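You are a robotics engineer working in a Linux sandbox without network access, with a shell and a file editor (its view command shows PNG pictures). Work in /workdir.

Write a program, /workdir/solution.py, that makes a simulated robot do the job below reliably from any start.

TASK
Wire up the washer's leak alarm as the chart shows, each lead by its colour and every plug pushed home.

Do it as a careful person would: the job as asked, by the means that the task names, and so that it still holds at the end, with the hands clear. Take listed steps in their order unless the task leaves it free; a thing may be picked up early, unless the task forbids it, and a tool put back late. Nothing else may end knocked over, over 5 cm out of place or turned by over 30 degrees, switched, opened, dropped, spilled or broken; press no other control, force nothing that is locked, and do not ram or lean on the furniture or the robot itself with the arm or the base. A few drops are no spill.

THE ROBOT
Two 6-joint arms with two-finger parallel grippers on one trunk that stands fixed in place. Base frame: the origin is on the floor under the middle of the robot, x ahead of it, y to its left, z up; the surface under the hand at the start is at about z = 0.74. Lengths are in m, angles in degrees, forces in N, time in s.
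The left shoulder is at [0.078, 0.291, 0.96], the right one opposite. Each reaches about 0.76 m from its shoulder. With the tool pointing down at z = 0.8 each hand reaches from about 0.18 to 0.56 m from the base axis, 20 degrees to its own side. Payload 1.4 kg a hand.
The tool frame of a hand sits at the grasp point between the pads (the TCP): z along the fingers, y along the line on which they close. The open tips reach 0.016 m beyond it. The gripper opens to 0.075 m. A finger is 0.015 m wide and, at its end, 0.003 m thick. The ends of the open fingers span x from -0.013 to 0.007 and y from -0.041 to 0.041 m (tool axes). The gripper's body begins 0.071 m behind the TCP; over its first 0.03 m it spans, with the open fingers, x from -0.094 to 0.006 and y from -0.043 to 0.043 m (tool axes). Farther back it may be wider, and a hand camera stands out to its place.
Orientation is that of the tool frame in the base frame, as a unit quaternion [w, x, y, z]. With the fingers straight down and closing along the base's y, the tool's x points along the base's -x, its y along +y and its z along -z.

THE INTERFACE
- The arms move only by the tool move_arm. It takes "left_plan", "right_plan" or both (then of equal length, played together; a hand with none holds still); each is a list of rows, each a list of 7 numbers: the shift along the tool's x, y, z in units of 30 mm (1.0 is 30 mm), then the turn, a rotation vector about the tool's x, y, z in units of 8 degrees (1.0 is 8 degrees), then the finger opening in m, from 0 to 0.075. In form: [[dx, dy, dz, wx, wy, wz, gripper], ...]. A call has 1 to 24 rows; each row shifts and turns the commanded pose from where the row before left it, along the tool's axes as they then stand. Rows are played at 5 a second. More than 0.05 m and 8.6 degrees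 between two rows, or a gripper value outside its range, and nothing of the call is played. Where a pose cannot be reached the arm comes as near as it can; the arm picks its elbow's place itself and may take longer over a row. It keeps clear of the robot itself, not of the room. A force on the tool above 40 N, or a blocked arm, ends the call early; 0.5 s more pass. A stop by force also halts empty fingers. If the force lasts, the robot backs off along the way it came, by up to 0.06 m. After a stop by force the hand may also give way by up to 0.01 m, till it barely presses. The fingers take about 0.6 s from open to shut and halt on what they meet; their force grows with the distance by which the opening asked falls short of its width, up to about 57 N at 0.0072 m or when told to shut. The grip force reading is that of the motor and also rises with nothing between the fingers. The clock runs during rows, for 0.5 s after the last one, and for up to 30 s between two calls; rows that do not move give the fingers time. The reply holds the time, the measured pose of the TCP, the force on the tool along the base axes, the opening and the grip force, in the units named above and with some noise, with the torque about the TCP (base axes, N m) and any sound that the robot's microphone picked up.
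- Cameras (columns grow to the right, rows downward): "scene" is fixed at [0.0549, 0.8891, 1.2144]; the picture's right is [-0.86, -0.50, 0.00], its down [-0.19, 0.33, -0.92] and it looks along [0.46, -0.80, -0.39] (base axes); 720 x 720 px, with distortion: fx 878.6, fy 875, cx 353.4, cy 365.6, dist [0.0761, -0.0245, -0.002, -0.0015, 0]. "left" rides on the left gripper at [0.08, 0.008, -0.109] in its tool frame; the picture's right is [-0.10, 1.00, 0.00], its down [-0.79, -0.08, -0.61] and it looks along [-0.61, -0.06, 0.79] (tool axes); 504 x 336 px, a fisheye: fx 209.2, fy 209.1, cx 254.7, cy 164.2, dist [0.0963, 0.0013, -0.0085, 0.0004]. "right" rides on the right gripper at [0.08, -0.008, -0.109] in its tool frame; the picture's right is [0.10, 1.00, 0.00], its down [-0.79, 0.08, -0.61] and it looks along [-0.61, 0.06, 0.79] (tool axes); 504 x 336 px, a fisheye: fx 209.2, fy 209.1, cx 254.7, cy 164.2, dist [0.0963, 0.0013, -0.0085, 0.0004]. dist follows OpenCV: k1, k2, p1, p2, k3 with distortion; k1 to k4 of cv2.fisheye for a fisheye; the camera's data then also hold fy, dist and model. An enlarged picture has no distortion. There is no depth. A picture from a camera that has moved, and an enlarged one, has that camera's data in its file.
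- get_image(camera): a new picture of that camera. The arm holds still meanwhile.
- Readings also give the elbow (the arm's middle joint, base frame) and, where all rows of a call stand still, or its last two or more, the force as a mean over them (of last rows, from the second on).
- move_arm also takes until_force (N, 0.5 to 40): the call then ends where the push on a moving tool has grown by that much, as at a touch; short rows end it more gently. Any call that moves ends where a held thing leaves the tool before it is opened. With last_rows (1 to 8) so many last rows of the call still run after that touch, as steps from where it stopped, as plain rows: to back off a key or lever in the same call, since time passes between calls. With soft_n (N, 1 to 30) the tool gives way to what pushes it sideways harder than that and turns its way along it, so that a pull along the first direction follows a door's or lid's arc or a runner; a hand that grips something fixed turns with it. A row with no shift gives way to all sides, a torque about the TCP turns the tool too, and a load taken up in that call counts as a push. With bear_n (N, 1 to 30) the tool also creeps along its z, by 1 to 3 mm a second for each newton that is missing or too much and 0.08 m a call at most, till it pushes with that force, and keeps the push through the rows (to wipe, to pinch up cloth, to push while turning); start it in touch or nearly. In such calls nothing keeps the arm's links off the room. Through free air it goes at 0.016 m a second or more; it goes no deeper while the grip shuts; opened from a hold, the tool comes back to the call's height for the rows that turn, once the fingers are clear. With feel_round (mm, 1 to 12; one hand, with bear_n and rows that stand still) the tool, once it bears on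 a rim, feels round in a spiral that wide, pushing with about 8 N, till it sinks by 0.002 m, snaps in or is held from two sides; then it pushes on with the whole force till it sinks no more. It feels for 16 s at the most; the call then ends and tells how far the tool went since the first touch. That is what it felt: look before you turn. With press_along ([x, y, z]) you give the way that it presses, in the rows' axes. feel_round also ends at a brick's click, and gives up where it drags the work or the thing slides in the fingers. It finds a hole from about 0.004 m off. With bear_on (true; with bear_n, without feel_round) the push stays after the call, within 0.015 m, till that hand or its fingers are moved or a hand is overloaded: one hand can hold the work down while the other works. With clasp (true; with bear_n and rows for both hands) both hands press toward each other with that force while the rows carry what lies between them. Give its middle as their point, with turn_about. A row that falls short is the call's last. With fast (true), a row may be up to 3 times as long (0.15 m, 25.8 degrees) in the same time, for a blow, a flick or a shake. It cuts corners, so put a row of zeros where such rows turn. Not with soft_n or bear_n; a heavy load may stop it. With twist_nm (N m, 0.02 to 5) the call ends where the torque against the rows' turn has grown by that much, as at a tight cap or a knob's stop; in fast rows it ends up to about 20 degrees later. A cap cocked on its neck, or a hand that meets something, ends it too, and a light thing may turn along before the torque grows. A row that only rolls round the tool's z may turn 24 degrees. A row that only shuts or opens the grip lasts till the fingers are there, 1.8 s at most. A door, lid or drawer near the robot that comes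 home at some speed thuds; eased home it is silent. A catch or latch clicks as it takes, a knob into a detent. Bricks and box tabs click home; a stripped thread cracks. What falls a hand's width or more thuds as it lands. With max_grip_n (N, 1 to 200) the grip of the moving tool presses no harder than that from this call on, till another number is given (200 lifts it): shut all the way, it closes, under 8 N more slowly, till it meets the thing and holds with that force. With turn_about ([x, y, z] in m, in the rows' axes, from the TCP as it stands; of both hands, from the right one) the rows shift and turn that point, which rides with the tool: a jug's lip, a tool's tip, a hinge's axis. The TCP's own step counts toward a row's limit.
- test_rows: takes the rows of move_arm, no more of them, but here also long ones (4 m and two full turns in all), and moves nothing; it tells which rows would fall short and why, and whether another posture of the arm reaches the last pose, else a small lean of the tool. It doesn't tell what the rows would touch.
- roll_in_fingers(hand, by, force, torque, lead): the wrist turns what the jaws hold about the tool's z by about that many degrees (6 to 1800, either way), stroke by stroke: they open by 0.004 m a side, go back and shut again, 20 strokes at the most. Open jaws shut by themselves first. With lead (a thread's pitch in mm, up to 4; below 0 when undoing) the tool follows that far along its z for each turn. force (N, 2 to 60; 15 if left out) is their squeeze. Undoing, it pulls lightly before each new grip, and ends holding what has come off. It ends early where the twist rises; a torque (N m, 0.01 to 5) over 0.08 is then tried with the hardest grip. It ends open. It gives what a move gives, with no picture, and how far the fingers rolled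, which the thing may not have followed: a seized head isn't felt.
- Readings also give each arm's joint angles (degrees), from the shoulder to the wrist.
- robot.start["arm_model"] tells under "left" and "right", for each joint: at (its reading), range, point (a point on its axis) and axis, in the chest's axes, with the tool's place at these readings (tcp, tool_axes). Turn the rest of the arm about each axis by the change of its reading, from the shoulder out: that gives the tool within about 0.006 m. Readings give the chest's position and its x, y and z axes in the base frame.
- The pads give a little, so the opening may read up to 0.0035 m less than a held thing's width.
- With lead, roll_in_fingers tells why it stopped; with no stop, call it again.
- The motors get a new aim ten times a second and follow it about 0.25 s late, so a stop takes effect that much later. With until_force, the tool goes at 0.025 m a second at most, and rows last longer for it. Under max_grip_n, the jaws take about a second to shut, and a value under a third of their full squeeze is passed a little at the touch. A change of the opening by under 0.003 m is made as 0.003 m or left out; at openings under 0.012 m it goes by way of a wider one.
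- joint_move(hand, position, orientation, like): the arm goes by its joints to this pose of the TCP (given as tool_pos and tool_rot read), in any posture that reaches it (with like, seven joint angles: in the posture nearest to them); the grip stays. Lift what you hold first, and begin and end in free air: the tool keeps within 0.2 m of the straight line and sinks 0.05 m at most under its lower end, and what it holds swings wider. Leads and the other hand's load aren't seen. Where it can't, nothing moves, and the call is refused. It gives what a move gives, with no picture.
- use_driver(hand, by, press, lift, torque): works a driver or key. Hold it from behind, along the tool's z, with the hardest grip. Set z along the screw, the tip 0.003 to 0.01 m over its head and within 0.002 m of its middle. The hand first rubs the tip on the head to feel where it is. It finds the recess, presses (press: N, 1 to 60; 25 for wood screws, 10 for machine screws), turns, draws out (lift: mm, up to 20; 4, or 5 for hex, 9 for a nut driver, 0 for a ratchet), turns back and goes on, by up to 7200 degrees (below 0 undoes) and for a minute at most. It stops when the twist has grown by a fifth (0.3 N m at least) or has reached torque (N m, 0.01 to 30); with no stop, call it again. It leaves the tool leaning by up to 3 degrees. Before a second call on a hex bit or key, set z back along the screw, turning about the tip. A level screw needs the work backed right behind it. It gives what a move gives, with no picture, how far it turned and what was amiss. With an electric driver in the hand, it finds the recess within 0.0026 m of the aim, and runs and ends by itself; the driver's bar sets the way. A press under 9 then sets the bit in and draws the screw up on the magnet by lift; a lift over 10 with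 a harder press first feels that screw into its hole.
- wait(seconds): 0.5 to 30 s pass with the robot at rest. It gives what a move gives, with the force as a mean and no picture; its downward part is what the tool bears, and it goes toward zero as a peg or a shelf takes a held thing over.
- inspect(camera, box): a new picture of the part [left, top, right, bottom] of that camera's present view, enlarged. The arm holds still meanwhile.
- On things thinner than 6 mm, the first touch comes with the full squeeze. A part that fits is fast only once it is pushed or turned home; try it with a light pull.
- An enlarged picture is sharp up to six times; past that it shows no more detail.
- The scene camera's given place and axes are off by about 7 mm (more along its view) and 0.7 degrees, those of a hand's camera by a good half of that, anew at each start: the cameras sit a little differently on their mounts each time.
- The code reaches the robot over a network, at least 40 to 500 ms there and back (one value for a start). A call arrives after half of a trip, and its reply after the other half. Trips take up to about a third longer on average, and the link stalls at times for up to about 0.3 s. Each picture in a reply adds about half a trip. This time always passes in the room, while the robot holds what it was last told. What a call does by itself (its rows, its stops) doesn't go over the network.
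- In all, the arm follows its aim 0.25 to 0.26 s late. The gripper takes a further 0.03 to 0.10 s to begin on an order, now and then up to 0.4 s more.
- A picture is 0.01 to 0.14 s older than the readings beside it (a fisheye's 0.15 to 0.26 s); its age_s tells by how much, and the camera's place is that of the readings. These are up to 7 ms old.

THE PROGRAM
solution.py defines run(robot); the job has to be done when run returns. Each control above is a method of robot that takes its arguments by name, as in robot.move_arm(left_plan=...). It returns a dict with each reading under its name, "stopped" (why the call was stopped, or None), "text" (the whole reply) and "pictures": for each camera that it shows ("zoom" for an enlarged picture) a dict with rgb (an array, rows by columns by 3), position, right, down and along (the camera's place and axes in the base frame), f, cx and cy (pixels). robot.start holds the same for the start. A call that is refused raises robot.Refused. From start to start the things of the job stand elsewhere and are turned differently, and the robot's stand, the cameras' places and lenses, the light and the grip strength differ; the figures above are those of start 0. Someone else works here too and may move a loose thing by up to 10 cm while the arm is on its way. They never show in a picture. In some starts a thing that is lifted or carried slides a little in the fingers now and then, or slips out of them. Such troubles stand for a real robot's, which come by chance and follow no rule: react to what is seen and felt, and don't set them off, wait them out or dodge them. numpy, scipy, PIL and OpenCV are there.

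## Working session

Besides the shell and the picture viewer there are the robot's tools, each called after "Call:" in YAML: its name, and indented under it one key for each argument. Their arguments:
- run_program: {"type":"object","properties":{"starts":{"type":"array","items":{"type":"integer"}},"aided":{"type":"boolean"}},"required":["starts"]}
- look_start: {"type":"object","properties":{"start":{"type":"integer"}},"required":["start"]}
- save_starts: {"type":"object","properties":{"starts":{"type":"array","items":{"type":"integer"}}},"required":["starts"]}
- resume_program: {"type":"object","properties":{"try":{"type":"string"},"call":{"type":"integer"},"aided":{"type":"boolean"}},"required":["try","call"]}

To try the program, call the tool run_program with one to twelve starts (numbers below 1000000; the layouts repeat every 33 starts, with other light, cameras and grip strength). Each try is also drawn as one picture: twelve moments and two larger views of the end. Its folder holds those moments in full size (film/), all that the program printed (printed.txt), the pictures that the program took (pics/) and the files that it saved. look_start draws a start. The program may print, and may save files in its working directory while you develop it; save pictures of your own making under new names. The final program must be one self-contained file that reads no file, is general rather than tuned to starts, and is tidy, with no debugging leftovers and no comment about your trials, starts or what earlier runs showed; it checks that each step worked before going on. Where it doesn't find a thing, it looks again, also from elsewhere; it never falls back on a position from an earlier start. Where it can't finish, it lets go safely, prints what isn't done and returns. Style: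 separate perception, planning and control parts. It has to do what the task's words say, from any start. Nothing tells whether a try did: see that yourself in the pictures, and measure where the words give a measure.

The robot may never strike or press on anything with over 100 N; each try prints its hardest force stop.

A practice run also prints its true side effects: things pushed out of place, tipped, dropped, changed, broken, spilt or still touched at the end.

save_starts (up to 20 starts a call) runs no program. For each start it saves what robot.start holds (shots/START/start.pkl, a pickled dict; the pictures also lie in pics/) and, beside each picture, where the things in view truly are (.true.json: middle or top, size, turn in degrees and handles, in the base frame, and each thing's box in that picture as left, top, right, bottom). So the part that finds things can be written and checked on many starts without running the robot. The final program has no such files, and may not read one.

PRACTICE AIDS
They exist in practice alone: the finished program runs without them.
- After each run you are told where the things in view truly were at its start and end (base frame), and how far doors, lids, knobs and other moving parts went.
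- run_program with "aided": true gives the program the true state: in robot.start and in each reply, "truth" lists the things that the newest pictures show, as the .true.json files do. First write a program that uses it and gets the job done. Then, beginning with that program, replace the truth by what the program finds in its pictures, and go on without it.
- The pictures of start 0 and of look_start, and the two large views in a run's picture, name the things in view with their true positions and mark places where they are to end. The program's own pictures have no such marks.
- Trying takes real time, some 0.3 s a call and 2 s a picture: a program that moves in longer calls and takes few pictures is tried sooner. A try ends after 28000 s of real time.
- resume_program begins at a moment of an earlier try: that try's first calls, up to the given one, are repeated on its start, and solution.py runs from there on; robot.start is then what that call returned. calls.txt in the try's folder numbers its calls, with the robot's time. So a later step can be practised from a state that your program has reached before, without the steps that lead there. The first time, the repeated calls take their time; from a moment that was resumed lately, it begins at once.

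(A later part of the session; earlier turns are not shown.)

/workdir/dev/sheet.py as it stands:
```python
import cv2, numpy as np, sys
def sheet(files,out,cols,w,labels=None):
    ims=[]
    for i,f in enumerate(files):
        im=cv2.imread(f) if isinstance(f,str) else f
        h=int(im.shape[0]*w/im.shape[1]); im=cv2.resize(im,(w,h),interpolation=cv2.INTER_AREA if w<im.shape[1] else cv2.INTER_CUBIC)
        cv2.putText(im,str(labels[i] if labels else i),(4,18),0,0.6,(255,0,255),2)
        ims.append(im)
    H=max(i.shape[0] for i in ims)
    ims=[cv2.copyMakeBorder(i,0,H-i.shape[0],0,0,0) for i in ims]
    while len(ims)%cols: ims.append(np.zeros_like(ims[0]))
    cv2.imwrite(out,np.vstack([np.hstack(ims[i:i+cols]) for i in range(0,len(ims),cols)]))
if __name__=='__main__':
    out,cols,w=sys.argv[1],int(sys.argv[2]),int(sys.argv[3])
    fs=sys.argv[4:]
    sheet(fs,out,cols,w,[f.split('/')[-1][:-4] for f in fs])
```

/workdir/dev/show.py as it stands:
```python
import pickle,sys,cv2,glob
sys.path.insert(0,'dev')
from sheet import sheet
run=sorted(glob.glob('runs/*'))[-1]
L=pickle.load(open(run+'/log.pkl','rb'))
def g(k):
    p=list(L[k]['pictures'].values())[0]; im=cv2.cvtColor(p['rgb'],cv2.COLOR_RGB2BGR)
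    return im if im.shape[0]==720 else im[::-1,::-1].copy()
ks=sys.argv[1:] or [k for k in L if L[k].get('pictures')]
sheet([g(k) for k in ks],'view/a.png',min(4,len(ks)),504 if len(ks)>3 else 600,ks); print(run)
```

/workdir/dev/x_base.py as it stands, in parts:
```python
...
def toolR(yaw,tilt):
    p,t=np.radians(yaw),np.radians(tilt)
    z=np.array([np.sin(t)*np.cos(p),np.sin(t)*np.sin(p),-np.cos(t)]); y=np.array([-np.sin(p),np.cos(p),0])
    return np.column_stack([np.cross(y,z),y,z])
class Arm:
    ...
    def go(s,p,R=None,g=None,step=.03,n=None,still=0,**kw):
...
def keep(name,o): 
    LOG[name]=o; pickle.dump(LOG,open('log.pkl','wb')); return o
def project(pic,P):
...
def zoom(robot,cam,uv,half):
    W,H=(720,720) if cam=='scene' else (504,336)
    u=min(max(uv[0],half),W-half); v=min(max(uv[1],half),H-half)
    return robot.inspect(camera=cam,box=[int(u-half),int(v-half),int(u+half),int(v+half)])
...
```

View /workdir/view/a.png

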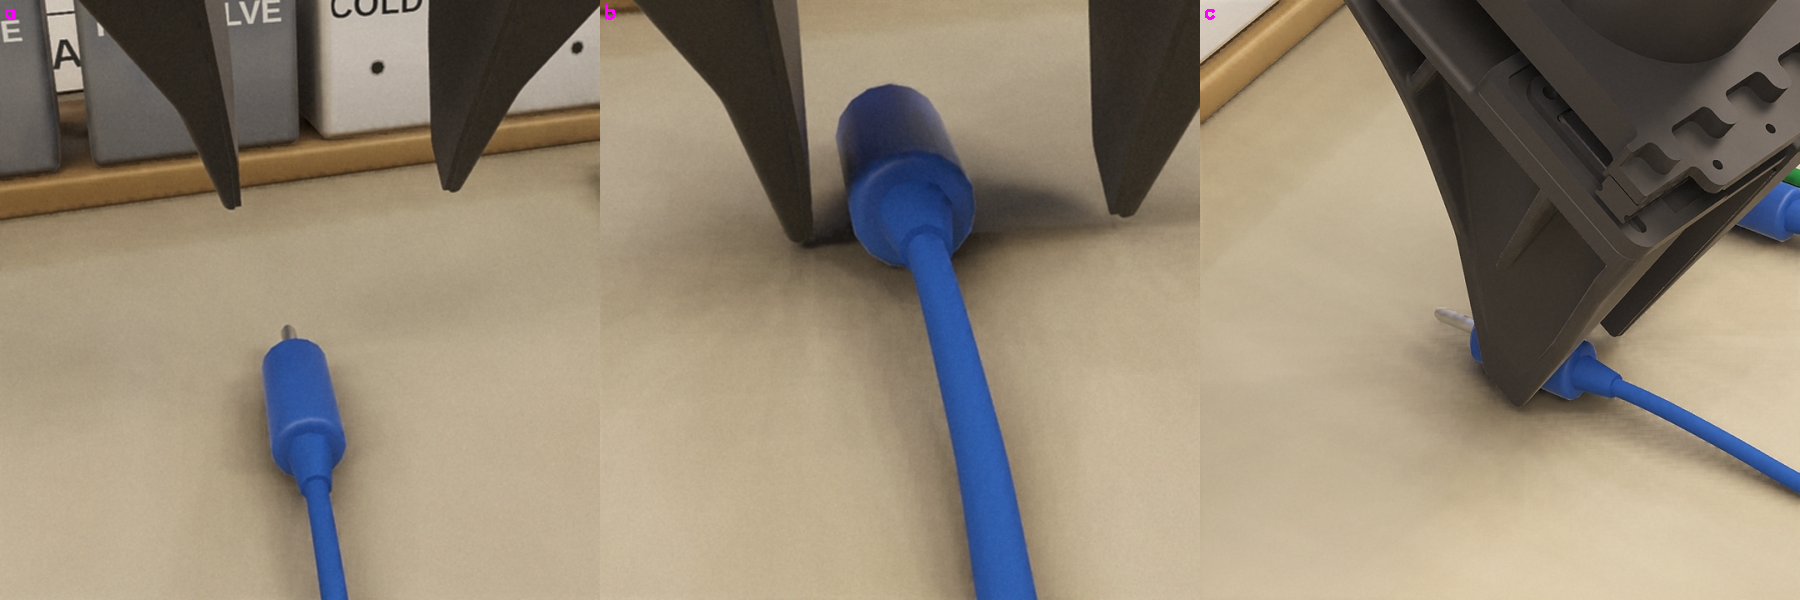

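```bash
cd /workdir; python3 - <<'E'
import sys; sys.path.insert(0,'dev')
from x_base import *
B=pickle.load(open('dev/ba.pkl','rb')); L=pickle.load(open('runs/005_start0/log.pkl','rb'))
for k in ['m0','m1','m2','m3','m4','m5','m6']:
    p=L[k]['pictures']['zoom']; b=B[k]
    R=np.column_stack([p['right'],p['down'],p['along']])@np.column_stack([b['right'],b['down'],b['along']]).T
    t=p['position']-R@b['position']
    print(k,Rot.from_matrix(R).as_euler('ZYX',degrees=True),t,t+R@[0,.2204,0])
E
cat dev/x_base.py > solution.py; cat >> solution.py <<'E'
def run(robot):
    L=Arm(robot,'left')
    L.cR=toolR(-9,30); L.g=.035
    L.go(L.cp+[-.003,.004,.002],still=1)
    o=L.go(L.cp,g=0,still=4); 
    keep('a',zoom(robot,'left',[254,135],42))
    L.go(L.cp+[0,0,.04]); 
    keep('b',zoom(robot,'left',[254,135],42))
    L.go([.44,.27,.79],toolR(2,30),still=2)
    keep('c',zoom(robot,'left',[254,135],42))
    keep('d',zoom(robot,'left',[254,135],100))
    o=keep('e',robot.get_image(camera='scene')); print(o.get('truth'))
E
```

```text
m0 [3.0502 3.7242 0.4773] [0.4852 0.0563 0.7677] [0.4736 0.2763 0.7695]
m1 [2.8135 3.661  1.1362] [0.4832 0.0556 0.7678] [0.4727 0.2757 0.7722]
m2 [2.688  3.3222 1.6585] [0.4822 0.0558 0.771 ] [0.4723 0.2759 0.7773]
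m3 [2.4235 2.7458 1.895 ] [0.4816 0.0557 0.7753] [0.4726 0.2757 0.7826]
m4 [-0.4403  3.2922 -0.9683] [0.4765 0.0493 0.7682] [0.478  0.2697 0.7645]
m5 [-0.4377  2.6501 -1.1671] [0.4766 0.0486 0.77  ] [0.478  0.269  0.7655]
m6 [-0.5022  2.2475 -1.3155] [0.4763 0.0486 0.7728] [0.478  0.2689 0.7678]
```

Call:
resume_program:
  try: "runs/006_start0"
  call: 3
  aided: true

```text
start 0: the program ran to its end; ended at 15 s after 9 calls; force stops 0; side effects: leak blue lead a is still touched; picture: runs/007_start0/film.png
truly, at the start (base frame, m): blue lead middle [0.24, 0.174, 0.743]; blue plug middle [0.358, 0.201, 0.747], turned -99.0 degrees; blue plug middle [0.343, 0.111, 0.747], turned -99.0 degrees; red lead middle [0.402, 0.45, 0.743]; red plug middle [0.523, 0.459, 0.747], turned -108.0 degrees; red plug middle [0.494, 0.372, 0.747], turned -108.0 degrees; yellow lead middle [0.26, -0.032, 0.744]; yellow plug middle [0.369, 0.02, 0.747], turned -83.0 degrees; yellow plug middle [0.374, -0.065, 0.747], turned -85.0 degrees; green lead middle [0.307, 0.041, 0.743]; green plug middle [0.433, 0.065, 0.747], turned -103.0 degrees; green plug middle [0.398, -0.027, 0.747], turned -96.0 degrees; black lead middle [0.562, -0.363, 0.743]; black plug middle [0.661, -0.297, 0.747], turned -79.0 degrees; black plug middle [0.678, -0.388, 0.747], turned -79.0 degrees
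truly, at the end (base frame, m): blue lead middle [0.309, 0.237, 0.757]; blue plug middle [0.453, 0.272, 0.792], turned -90.0 degrees; blue plug middle [0.348, 0.105, 0.747], turned -134.0 degrees; red lead middle [0.402, 0.45, 0.743]; red plug middle [0.523, 0.459, 0.747], turned -108.0 degrees; red plug middle [0.494, 0.372, 0.747], turned -108.0 degrees; yellow lead middle [0.26, -0.032, 0.744]; yellow plug middle [0.369, 0.02, 0.747], turned -83.0 degrees; yellow plug middle [0.374, -0.065, 0.747], turned -85.0 degrees; green lead middle [0.307, 0.041, 0.743]; green plug middle [0.433, 0.065, 0.747], turned -103.0 degrees; green plug middle [0.398, -0.027, 0.747], turned -96.0 degrees; black lead middle [0.562, -0.363, 0.743]; black plug middle [0.661, -0.297, 0.747], turned -79.0 degrees; black plug middle [0.678, -0.388, 0.747], turned -79.0 degrees; wiring chart middle [0.721, 0.144, 0.873], turned -84.0 degrees
  0.3  0.1] w 0.0124 56.7 stop None []
[{'name': 'blue lead', 'centre': [0.309, 0.237, 0.757], 'corners': [[0.284, 0.29, 0.753], [0.243, 0.235, 0.742], [0.331, 0.121, 0.747], [0.429, 0.272, 0.792]], 'top_z': 0.792}, {'name': 'blue plug', 'centre': [0.453, 0.272, 0.792], 'size': [0.014, 0.014, 0.05], 'yaw': -90.0, 'tilt': 91, 'foot_top_z': [0.784, 0.801]}, {'name': 'blue plug', 'centre': [0.348, 0.105, 0.747], 'size': [0.014, 0.014, 0.05], 'yaw': -134.0, 'tilt': 90, 'foot_top_z': [0.739, 0.755]}, {'name': 'red lead', 'centre': [0.402, 0.45, 0.743], 'corners': [[0.363, 0.5, 0.742], [0.337, 0.436, 0.742], [0.472, 0.379, 0.747], [0.501, 0.467, 0.747]], 'top_z': 0.747}, {'name': 'red plug', 'centre': [0.523, 0.459, 0.747], 'size': [0.014, 0.014, 0.05], 'yaw': -108.0, 'tilt': 90, 'foot_top_z': [0.74, 0.754]}, {'name': 'red plug', 'centre': [0.494, 0.372, 0.747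], 'size': [0.014, 0.014, 0.05], 'yaw': -108.0, 'tilt': 90, 'foot_top_z': [0.74, 0.754]}, {'name': 'yellow lead', 'centre': [0.26, -0.032, 0.744], 'corners': [[0.346, 0.017, 0.747], [0.201, -0.003, 0.745], [0.2, -0.065, 0.742], [0.351, -0.068, 0.747]], 'top_z': 0.747}, {'name': 'yellow plug', 'centre': [0.369, 0.02, 0.747], 'size': [0.014, 0.014, 0.05], 'yaw': -83.0, 'tilt': 90, 'foot_top_z': [0.739, 0.755]}, {'name': 'yellow plug', 'centre': [0.374, -0.065, 0.747], 'size': [0.014, 0.014, 0.05], 'yaw': -85.0, 'tilt': 90, 'foot_top_z': [0.74, 0.754]}, {'name': 'green lead', 'centre': [0.307, 0.041, 0.743], 'corners': [[0.261, 0.085, 0.742], [0.242, 0.025, 0.742], [0.375, -0.025, 0.747], [0.411, 0.07, 0.747]], 'top_z': 0.747}, {'name': 'green plug', 'centre': [0.433, 0.065, 0.747], 'size': [0.014, 0.014, 0.05], 'yaw': -103.0, 'tilt': 90, 'foot_top_z': [0.74, 0.754]}, {'name': 'green plug', 'centre': [0.398, -0.027, 0.747], 'size': [0.014, 0.014, 0.05], 'yaw': -96.0, 'tilt': 90, 'foot_top_z': [0.74, 0.754]}, {'name': 'black lead', 'centre': [0.562, -0.363, 0.743], 'corners': [[0.64, -0.301, 0.747], [0.497, -0.345, 0.742], [0.508, -0.402, 0.742], [0.658, -0.392, 0.747]], 'top_z': 0.747}, {'name': 'black plug', 'centre': [0.661, -0.297, 0.747], 'size': [0.014, 0.014, 0.046], 'yaw': -79.0, 'tilt': 90, 'foot_top_z': [0.74, 0.754]}, {'name': 'black plug', 'centre': [0.678, -0.388, 0.747], 'size': [0.014, 0.014, 0.046], 'yaw': -79.0, 'tilt': 90, 'foot_top_z': [0.74, 0.754]}, {'name': 'wiring chart', 'centre': [0.721, 0.144, 0.873], 'size': [0.42, 0.193, 0.265], 'yaw': -84.0, 'tilt': 0, 'foot_top_z': [0.74, 1.005]}]
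```

```bash
cd /workdir; python3 dev/show.py; cat $(ls -d runs/*|tail -1)/calls.txt
```

```text
runs/007_start0
1 2.5 s move_arm
2 2.7 s inspect
3 6.2 s move_arm
4 7.4 s move_arm
5 9.4 s move_arm
6 9.7 s inspect
7 10.9 s move_arm
8 11.2 s inspect
9 13.3 s move_arm
10 13.6 s inspect
11 14.0 s inspect
12 14.4 s get_image
```

View /workdir/view/a.png

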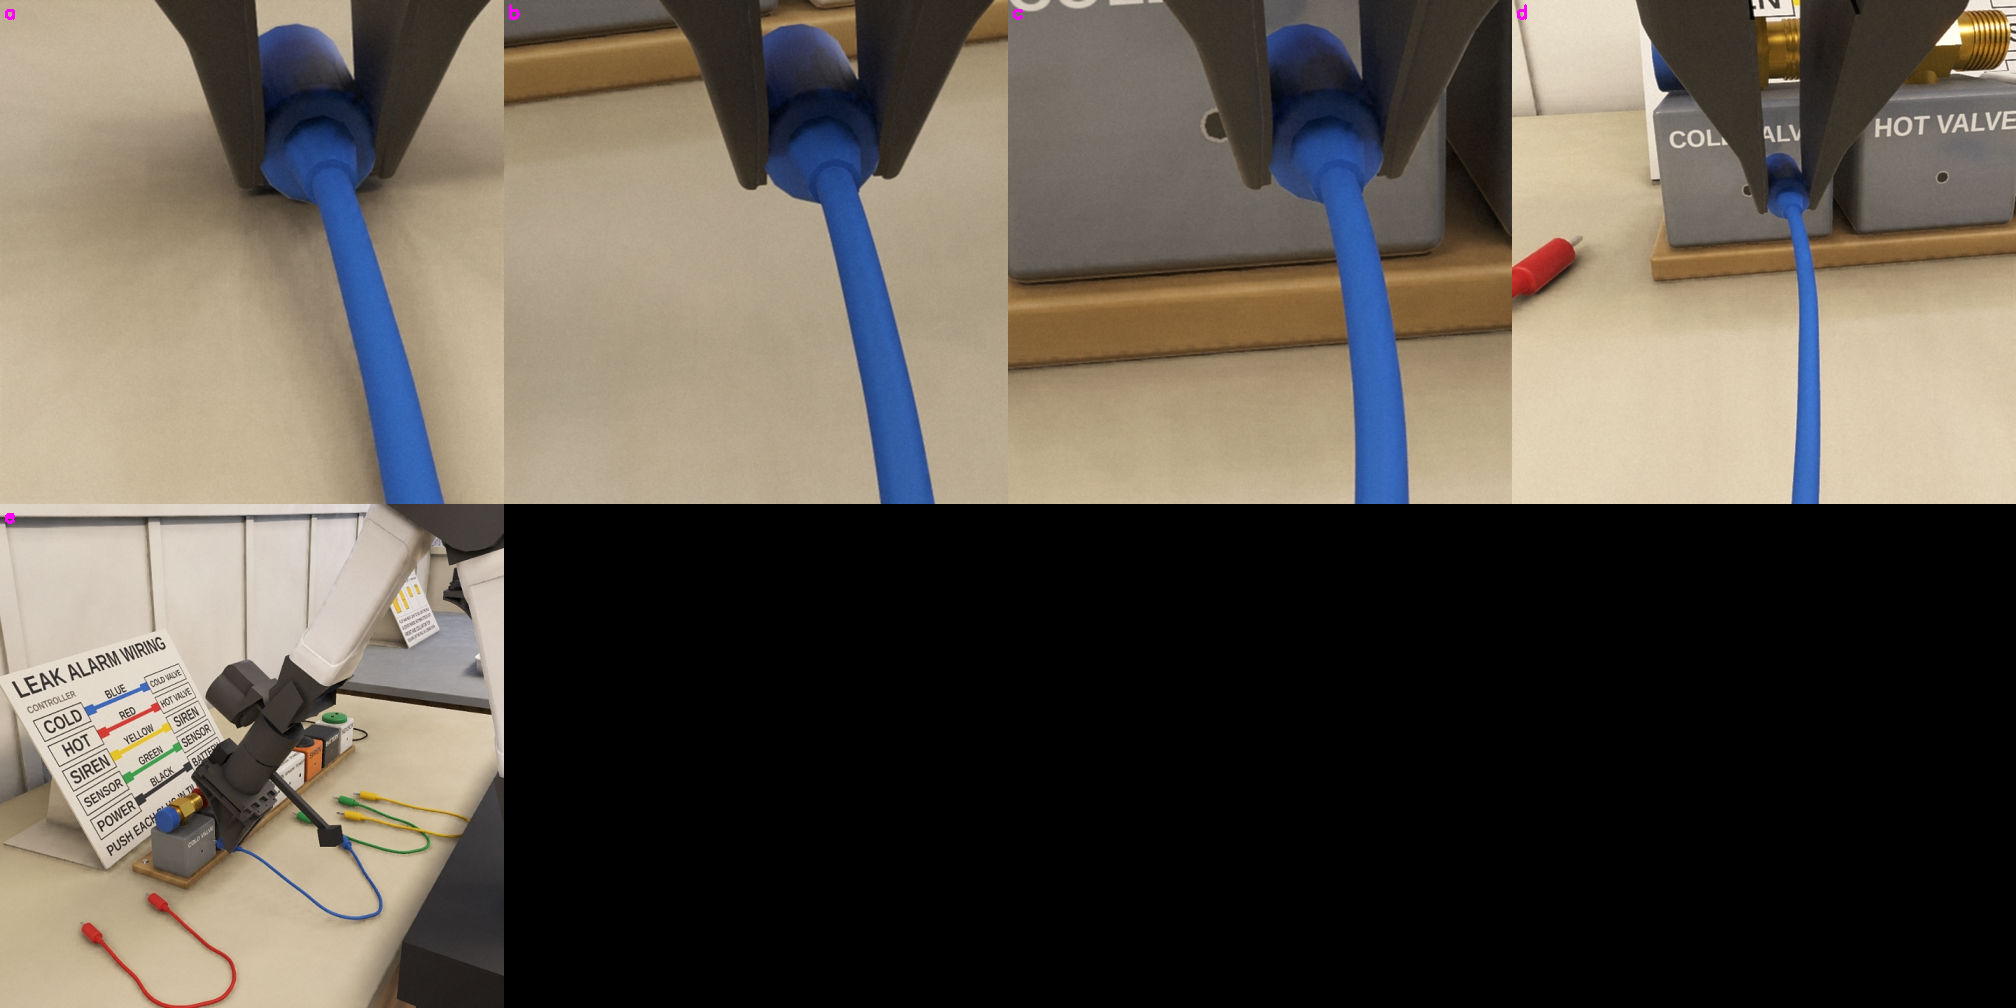

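```bash
cd /workdir; cat > dev/letters.py <<'E'
import sys; sys.path.insert(0,'dev')
from x_base import *
B=pickle.load(open('dev/ba.pkl','rb'))
Y=[220.37,140.95,78.6,39.35,0,-39.4,-79.0,-141.35,-218.6,-296.0]
W=['COLDVALVE','HOTVALVE','COLD','HOT','SIREN','SENSOR','POWER','SIREN','BATTERY','SENSOR']
src=['z0','z1','z2','z2','z3','z3','z6','m6','m5','m4']; ims=[]
for y,w,k in zip(Y,W,src):
    h=18.2 if abs(y)<100 else 31; S=16
    U,V=np.meshgrid(np.arange(int(2*h*S)),np.arange(16*S)); G=np.c_[np.zeros(U.size),y+h-(U.ravel()+.5)/S,30-(V.ravel()+.5)/S]/1000
    uv=project(B[k],G).astype('f').reshape(*U.shape,2)
    g=cv2.cvtColor(cv2.remap(B[k]['rgb'],uv[...,0],uv[...,1],cv2.INTER_CUBIC),cv2.COLOR_RGB2GRAY)
    t,m=cv2.threshold(g,0,255,cv2.THRESH_OTSU)
    if m.mean()>128: m=255-m
    n,lab,st,c=cv2.connectedComponentsWithStats(m); st=sorted([s for s in st[1:] if s[4]>400],key=lambda s:s[0])
    print(w,len(st),[(round(s[0]/S-h,1),round((s[0]+s[2])/S-h,1)) for s in st].__repr__().replace('np.float64',''),'top',np.median([30-s[1]/S for s in st]),'bot',np.median([30-(s[1]+s[3])/S for s in st]))
    ims.append(cv2.copyMakeBorder(np.hstack([g,m]),0,0,0,2*62*S-2*g.shape[1],0))
cv2.imwrite('view/a.png',cv2.resize(np.vstack(ims),None,fx=.4,fy=.4,interpolation=cv2.INTER_AREA))
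L=pickle.load(open('runs/005_start0/log.pkl','rb'))
a=L['rz']['pictures']['zoom']['rgb'][::-1,::-1][170:320,90:460]; b=L['bz2']['pictures']['zoom']['rgb'][::-1,::-1][354:504,134:504]
cv2.imwrite('view/b.png',cv2.resize(np.vstack([a,b])[...,::-1],None,fx=4,fy=4,interpolation=cv2.INTER_CUBIC))
p=L['rz']['pictures']['zoom']; print(p['f'],p['cx'],p['cy'],p['position'],p['along'],p['right'])
E
python3 dev/letters.py; fc-list 2>/dev/null | head
```

```text
COLDVALVE 9 [((-28.9), (-22.9)), ((-22.3), (-15.8)), ((-14.9), (-10.0)), ((-9.4), (-3.6)), ((-0.6), (5.2)), ((5.1), (11.1)), ((11.9), (16.8)), ((16.5), (22.4)), ((23.1), (28.4))] top 25.5 bot 19.125
HOTVALVE 8 [((-29.0), (-22.6)), ((-21.6), (-14.2)), ((-13.7), (-7.4)), ((-4.4), (2.4)), ((2.2), (9.2)), ((10.2), (15.7)), ((15.3), (22.2)), ((22.9), (28.9))] top 26.0625 bot 18.6875
COLD 4 [((-16.3), (-9.1)), ((-8.3), (0.1)), ((1.5), (7.7)), ((8.8), (16.3))] top 26.625 bot 18.21875
HOT 3 [((-16.1), (-6.8)), ((-5.0), (6.0)), ((6.9), (16.3))] top 27.9375 bot 17.0625
SIREN 5 [((-17.3), (-10.6)), ((-9.4), (-7.8)), ((-6.3), (0.8)), ((1.9), (8.3)), ((9.5), (16.2))] top 26.4375 bot 18.75
SENSOR 6 [((-17.4), (-12.5)), ((-11.7), (-7.1)), ((-6.1), (-1.2)), ((-0.4), (4.5)), ((5.1), (10.8)), ((11.7), (16.8))] top 25.4375 bot 19.6875
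POWER 5 [((-16.7), (-11.6)), ((-10.8), (-4.6)), ((-4.3), (4.2)), ((4.9), (10.0)), ((11.0), (16.2))] top 25.75 bot 19.5
SIREN 5 [((-24.1), (-14.6)), ((-12.8), (-10.5)), ((-8.4), (1.5)), ((3.1), (12.1)), ((13.7), (23.1))] top 28.1875 bot 17.1875
BATTERY 6 [((-29.2), (-21.1)), ((-20.3), (-11.7)), ((-12.2), (3.6)), ((4.2), (11.8)), ((12.8), (21.1)), ((21.4), (29.4))] top 27.1875 bot 18.03125
SENSOR 6 [((-29.7), (-21.4)), ((-19.8), (-11.9)), ((-10.2), (-1.9)), ((-0.4), (7.9)), ((9.2), (19.0)), ((20.6), (29.3))] top 27.5625 bot 17.8125
1215.0 176.8 368.7 [0.4907 0.3572 0.9081] [ 0.2518  0.5689 -0.7829] [-0.9155  0.4022 -0.0021]
```

View /workdir/view/a.png

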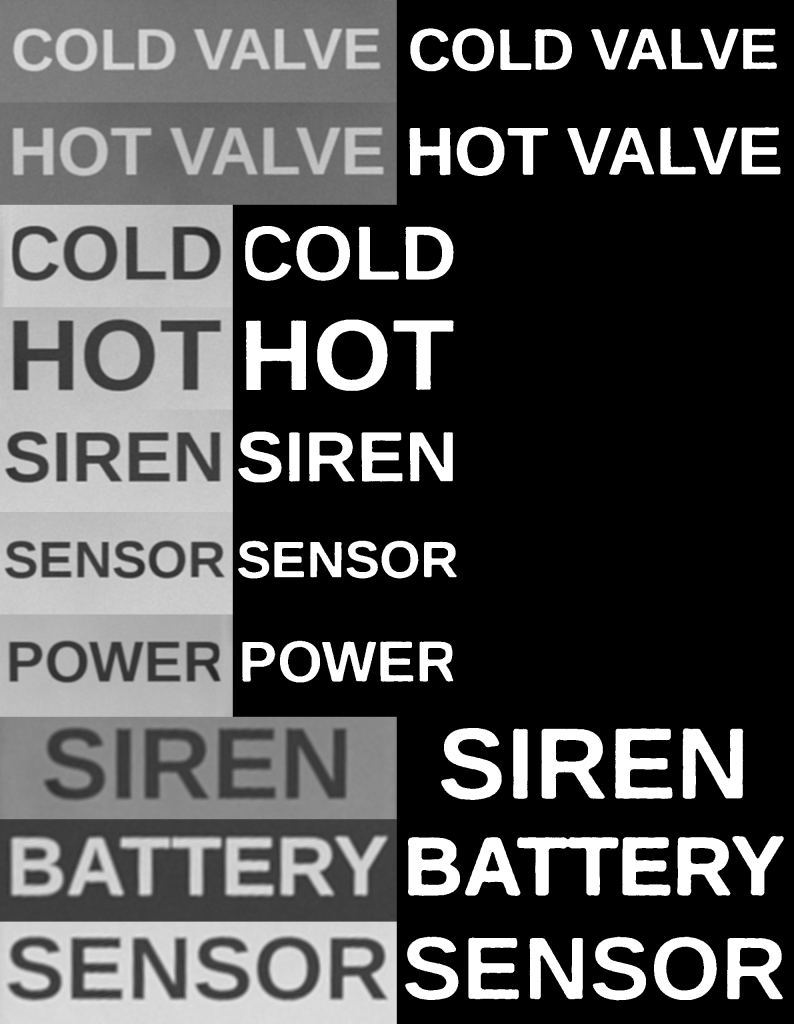

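View /workdir/view/b.png

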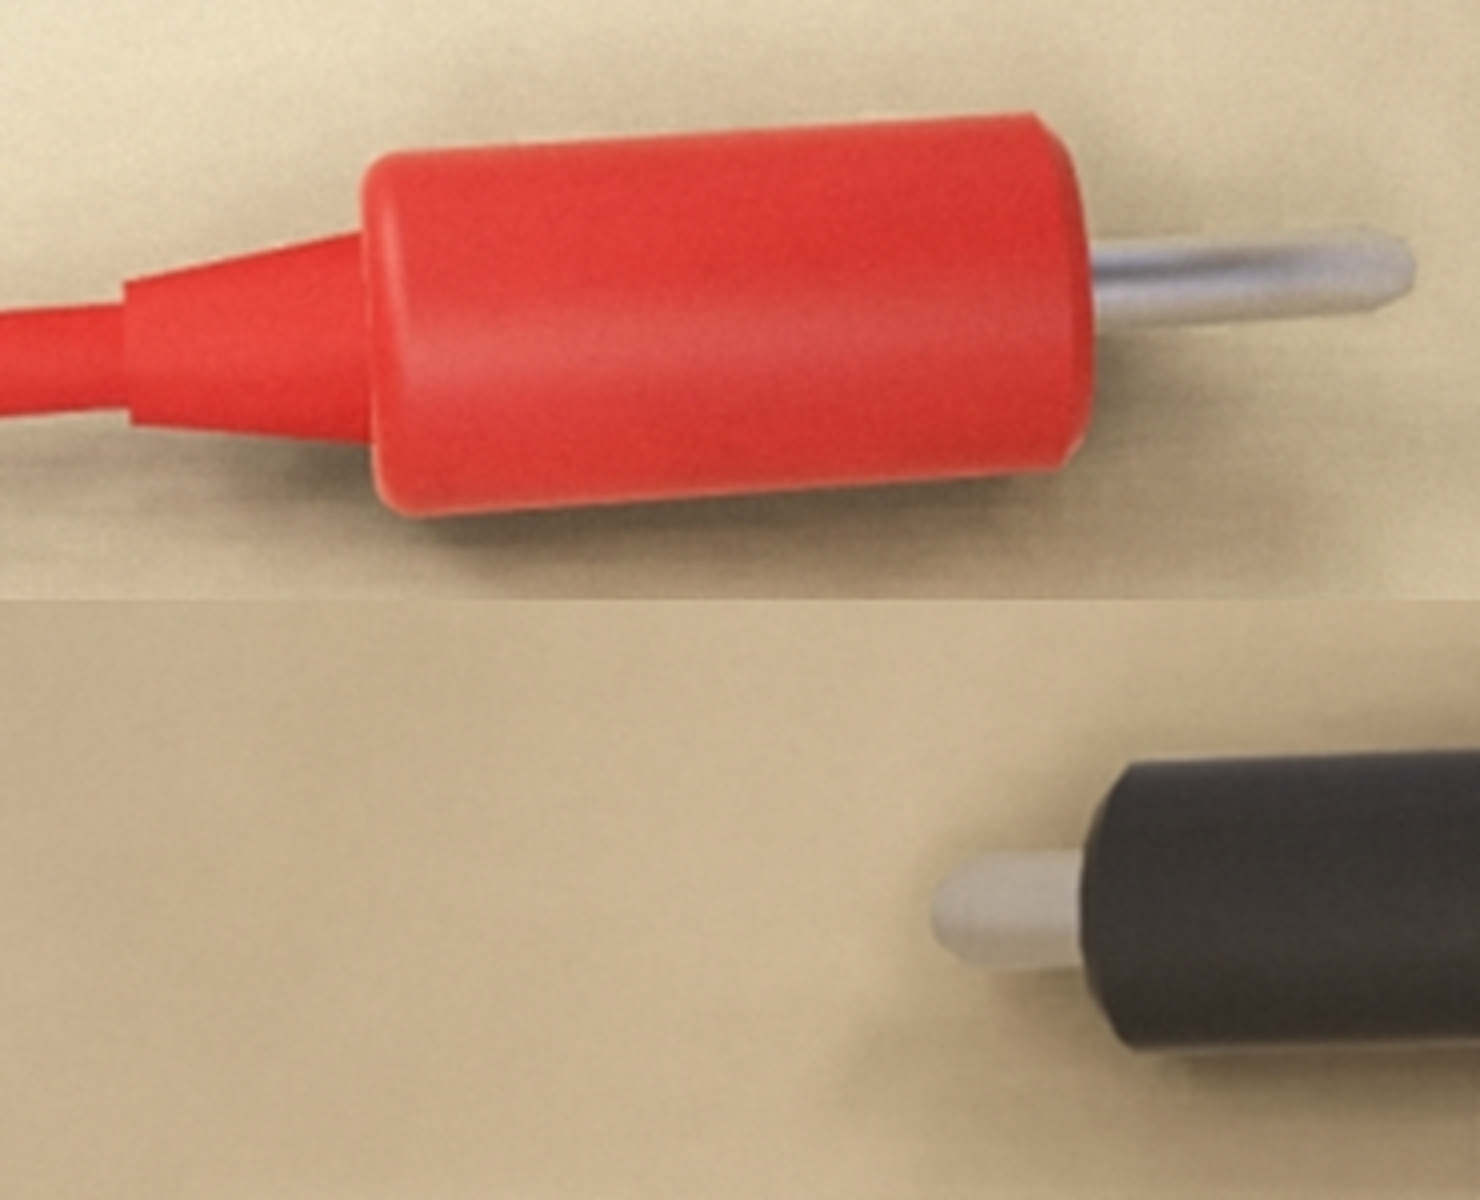

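```bash
cd /workdir; mkdir -p src; cat > src/a_base.py <<'E'
"""Wires up the washer's leak alarm: every lead goes into its two sockets and is pushed home."""
from collections import namedtuple

import cv2
import numpy as np
from scipy.optimize import least_squares
from scipy.spatial.transform import Rotation

MM = 0.001
UP = np.array([0.0, 0.0, 1.0])

# ======================================================================================
# Geometry
# ======================================================================================


def unit(v):
    return v / np.linalg.norm(v, axis=-1, keepdims=True)


def rot(vector):
    return cv2.Rodrigues(np.asarray(vector, float))[0]


def rotvec(matrix):
    return Rotation.from_matrix(matrix).as_rotvec()


def heading(yaw):
    return np.array([np.cos(yaw), np.sin(yaw), 0.0])


def wrap(angle):
    return (angle + np.pi) % (2 * np.pi) - np.pi


class Pose:
    """A rigid frame: axes R (as columns) and origin p."""

    def __init__(self, R=None, p=None):
        self.R = np.eye(3) if R is None else np.array(R, float)
        self.p = np.zeros(3) if p is None else np.array(p, float)

    def __matmul__(self, other):
        return Pose(self.R @ other.R, self.R @ other.p + self.p)

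    def __call__(self, points):
        return np.asarray(points) @ self.R.T + self.p

    @property
    def inv(self):
        return Pose(self.R.T, -self.R.T @ self.p)

    def shifted(self, by):
        return Pose(self.R, self.p + by)

    def nudged(self, step):
        """Turned about its own origin by step[:3] and shifted by step[3:], in the outer axes."""
        return Pose(rot(step[:3]) @ self.R, self.p + step[3:])

    def minus(self, other):
        return np.r_[rotvec(self.R @ other.R.T), self.p - other.p]


def tool_axes(yaw, tilt):
    """Jaws level and across the heading yaw, fingers tilted forward from straight down."""
    z = np.sin(tilt) * heading(yaw) - np.cos(tilt) * UP
    y = heading(yaw + np.pi / 2)
    return np.column_stack([np.cross(y, z), y, z])


class Picture:
    """A camera picture; points are given in the camera's frame (right, down, along)."""

    def __init__(self, data):
        self.rgb = np.asarray(data["rgb"], np.uint8)
        axes = np.column_stack([data["right"], data["down"], data["along"]])
        self.read = Pose(Rotation.from_matrix(axes).as_matrix(), data["position"])
        self.focal = np.array([data["f"], data.get("fy", data["f"])], float)
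        self.centre = np.array([data["cx"], data["cy"]], float)
        self.dist = data.get("dist")
        self.fisheye = data.get("model") == "fisheye"
        self.pose = self.read

    def pixels(self, points):
        x, y, z = np.moveaxis(np.asarray(points, float), -1, 0)
        if self.fisheye:
            r = np.maximum(np.hypot(x, y), 1e-9)
            t = np.arctan2(r, z)
            k = self.dist
            s = t * (1 + t**2 * (k[0] + t**2 * (k[1] + t**2 * (k[2] + t**2 * k[3])))) / r
            s = np.where(t < 1.15, s, 1e3 / r)
            a, b = x * s, y * s
        else:
            z = np.maximum(z, 1e-4)
            a, b = x / z, y / z
            if self.dist is not None:
                k1, k2, p1, p2, k3 = self.dist
                r2 = np.minimum(a * a + b * b, 1.0)
                s = 1 + r2 * (k1 + r2 * (k2 + r2 * k3))
                a, b = (a * s + 2 * p1 * a * b + p2 * (r2 + 2 * a * a),
                        b * s + p1 * (r2 + 2 * b * b) + 2 * p2 * a * b)
        return np.stack([a, b], -1) * self.focal + self.centre

    def inside(self, uv, margin=0):
        h, w = self.rgb.shape[:2]
        return ((uv >= margin) & (uv <= np.array([w, h]) - 1 - margin)).all(-1)


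def sample(image, uv):
    uv = np.clip(uv, -1e4, 1e4).astype(np.float32)
    return cv2.remap(image, uv[..., 0], uv[..., 1], cv2.INTER_LINEAR, borderMode=cv2.BORDER_REPLICATE)


E
cat > dev/t2.py <<'E'
import sys; sys.path.insert(0,'dev'); sys.path.insert(0,'src')
from a_base import *
import pickle
from PIL import Image,ImageDraw,ImageFont
B=pickle.load(open('dev/ba.pkl','rb'))
Y=[220.37,140.95,78.6,39.35,0,-39.4,-79.0,-141.35,-218.6,-296.0]
W=['COLDVALVE','HOTVALVE','COLD','HOT','SIREN','SENSOR','POWER','SIREN','BATTERY','SENSOR']
src=['z0','z1','z2','z2','z3','z3','z6','m6','m5','m4']
def hershey(ch,w,h,t):
    im=np.zeros((400,400),'uint8'); cv2.putText(im,ch,(40,330),cv2.FONT_HERSHEY_SIMPLEX,11,255,1)
    x,y,bw,bh=cv2.boundingRect(im); ys,xs=np.nonzero(im)
    o=np.zeros((h,w),'uint8')
    o[((ys-y)/(bh-1)*(h-t)+t/2).astype(int),((xs-x)/max(bw-1,1)*(w-t)+t/2).astype(int)]=255
    return cv2.dilate(o,np.ones((t,t)))
def aileron(ch,w,h,t):
    im=Image.new('L',(400,400)); ImageDraw.Draw(im).text((40,20),ch,font=ImageFont.load_default(200),fill=255,stroke_width=6); im=np.array(im)
    x,y,bw,bh=cv2.boundingRect(im); return cv2.resize(im[y:y+bh,x:x+bw],(w,h),interpolation=cv2.INTER_AREA)
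ims=[]
for y,w,k in zip(Y,W,src):
    h=18.2 if abs(y)<100 else 31; S=16; P=Picture(B[k])
    U,V=np.meshgrid(np.arange(int(2*h*S)),np.arange(16*S)); G=np.stack([0*U,y+h-(U+.5)/S,30-(V+.5)/S],-1)/1000
    g=cv2.cvtColor(sample(P.rgb,P.pixels(P.read.inv(G))),cv2.COLOR_RGB2GRAY)
    t,m=cv2.threshold(g,0,255,cv2.THRESH_OTSU)
    if m.mean()>128: m=255-m
    n,lab,st,c=cv2.connectedComponentsWithStats(m); st=sorted([s for s in st[1:] if s[4]>400],key=lambda s:s[0])
    if len(st)!=len(w): continue
    row=[m]
    for f in (hershey,aileron):
        o=np.zeros_like(m)
        for ch,s in zip(w,st): o[s[1]:s[1]+s[3],s[0]:s[0]+s[2]]|=f(ch,s[2],s[3],int(s[3]*.18))
        row.append(np.dstack([o,m,o])); print(w,f.__name__,np.corrcoef(cv2.GaussianBlur(o,(0,0),4).ravel(),cv2.GaussianBlur(m,(0,0),4).ravel())[0,1].round(3),end='  ')
    print()
    r=np.hstack(row[1:]); ims.append(cv2.copyMakeBorder(r,0,0,0,2*62*S-r.shape[1],0))
cv2.imwrite('view/a.png',cv2.resize(np.vstack(ims),None,fx=.4,fy=.4,interpolation=cv2.INTER_AREA))
E
python3 dev/t2.py
```

```text
COLDVALVE hershey 0.97  COLDVALVE aileron 0.989  
HOTVALVE hershey 0.961  HOTVALVE aileron 0.99  
COLD hershey 0.943  COLD aileron 0.972  
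HOT hershey 0.959  HOT aileron 0.996  
SIREN hershey 0.953  SIREN aileron 0.976  
SENSOR hershey 0.965  SENSOR aileron 0.982  
POWER hershey 0.968  POWER aileron 0.991  
SIREN hershey 0.935  SIREN aileron 0.969  
SENSOR hershey 0.941  SENSOR aileron 0.96  
```

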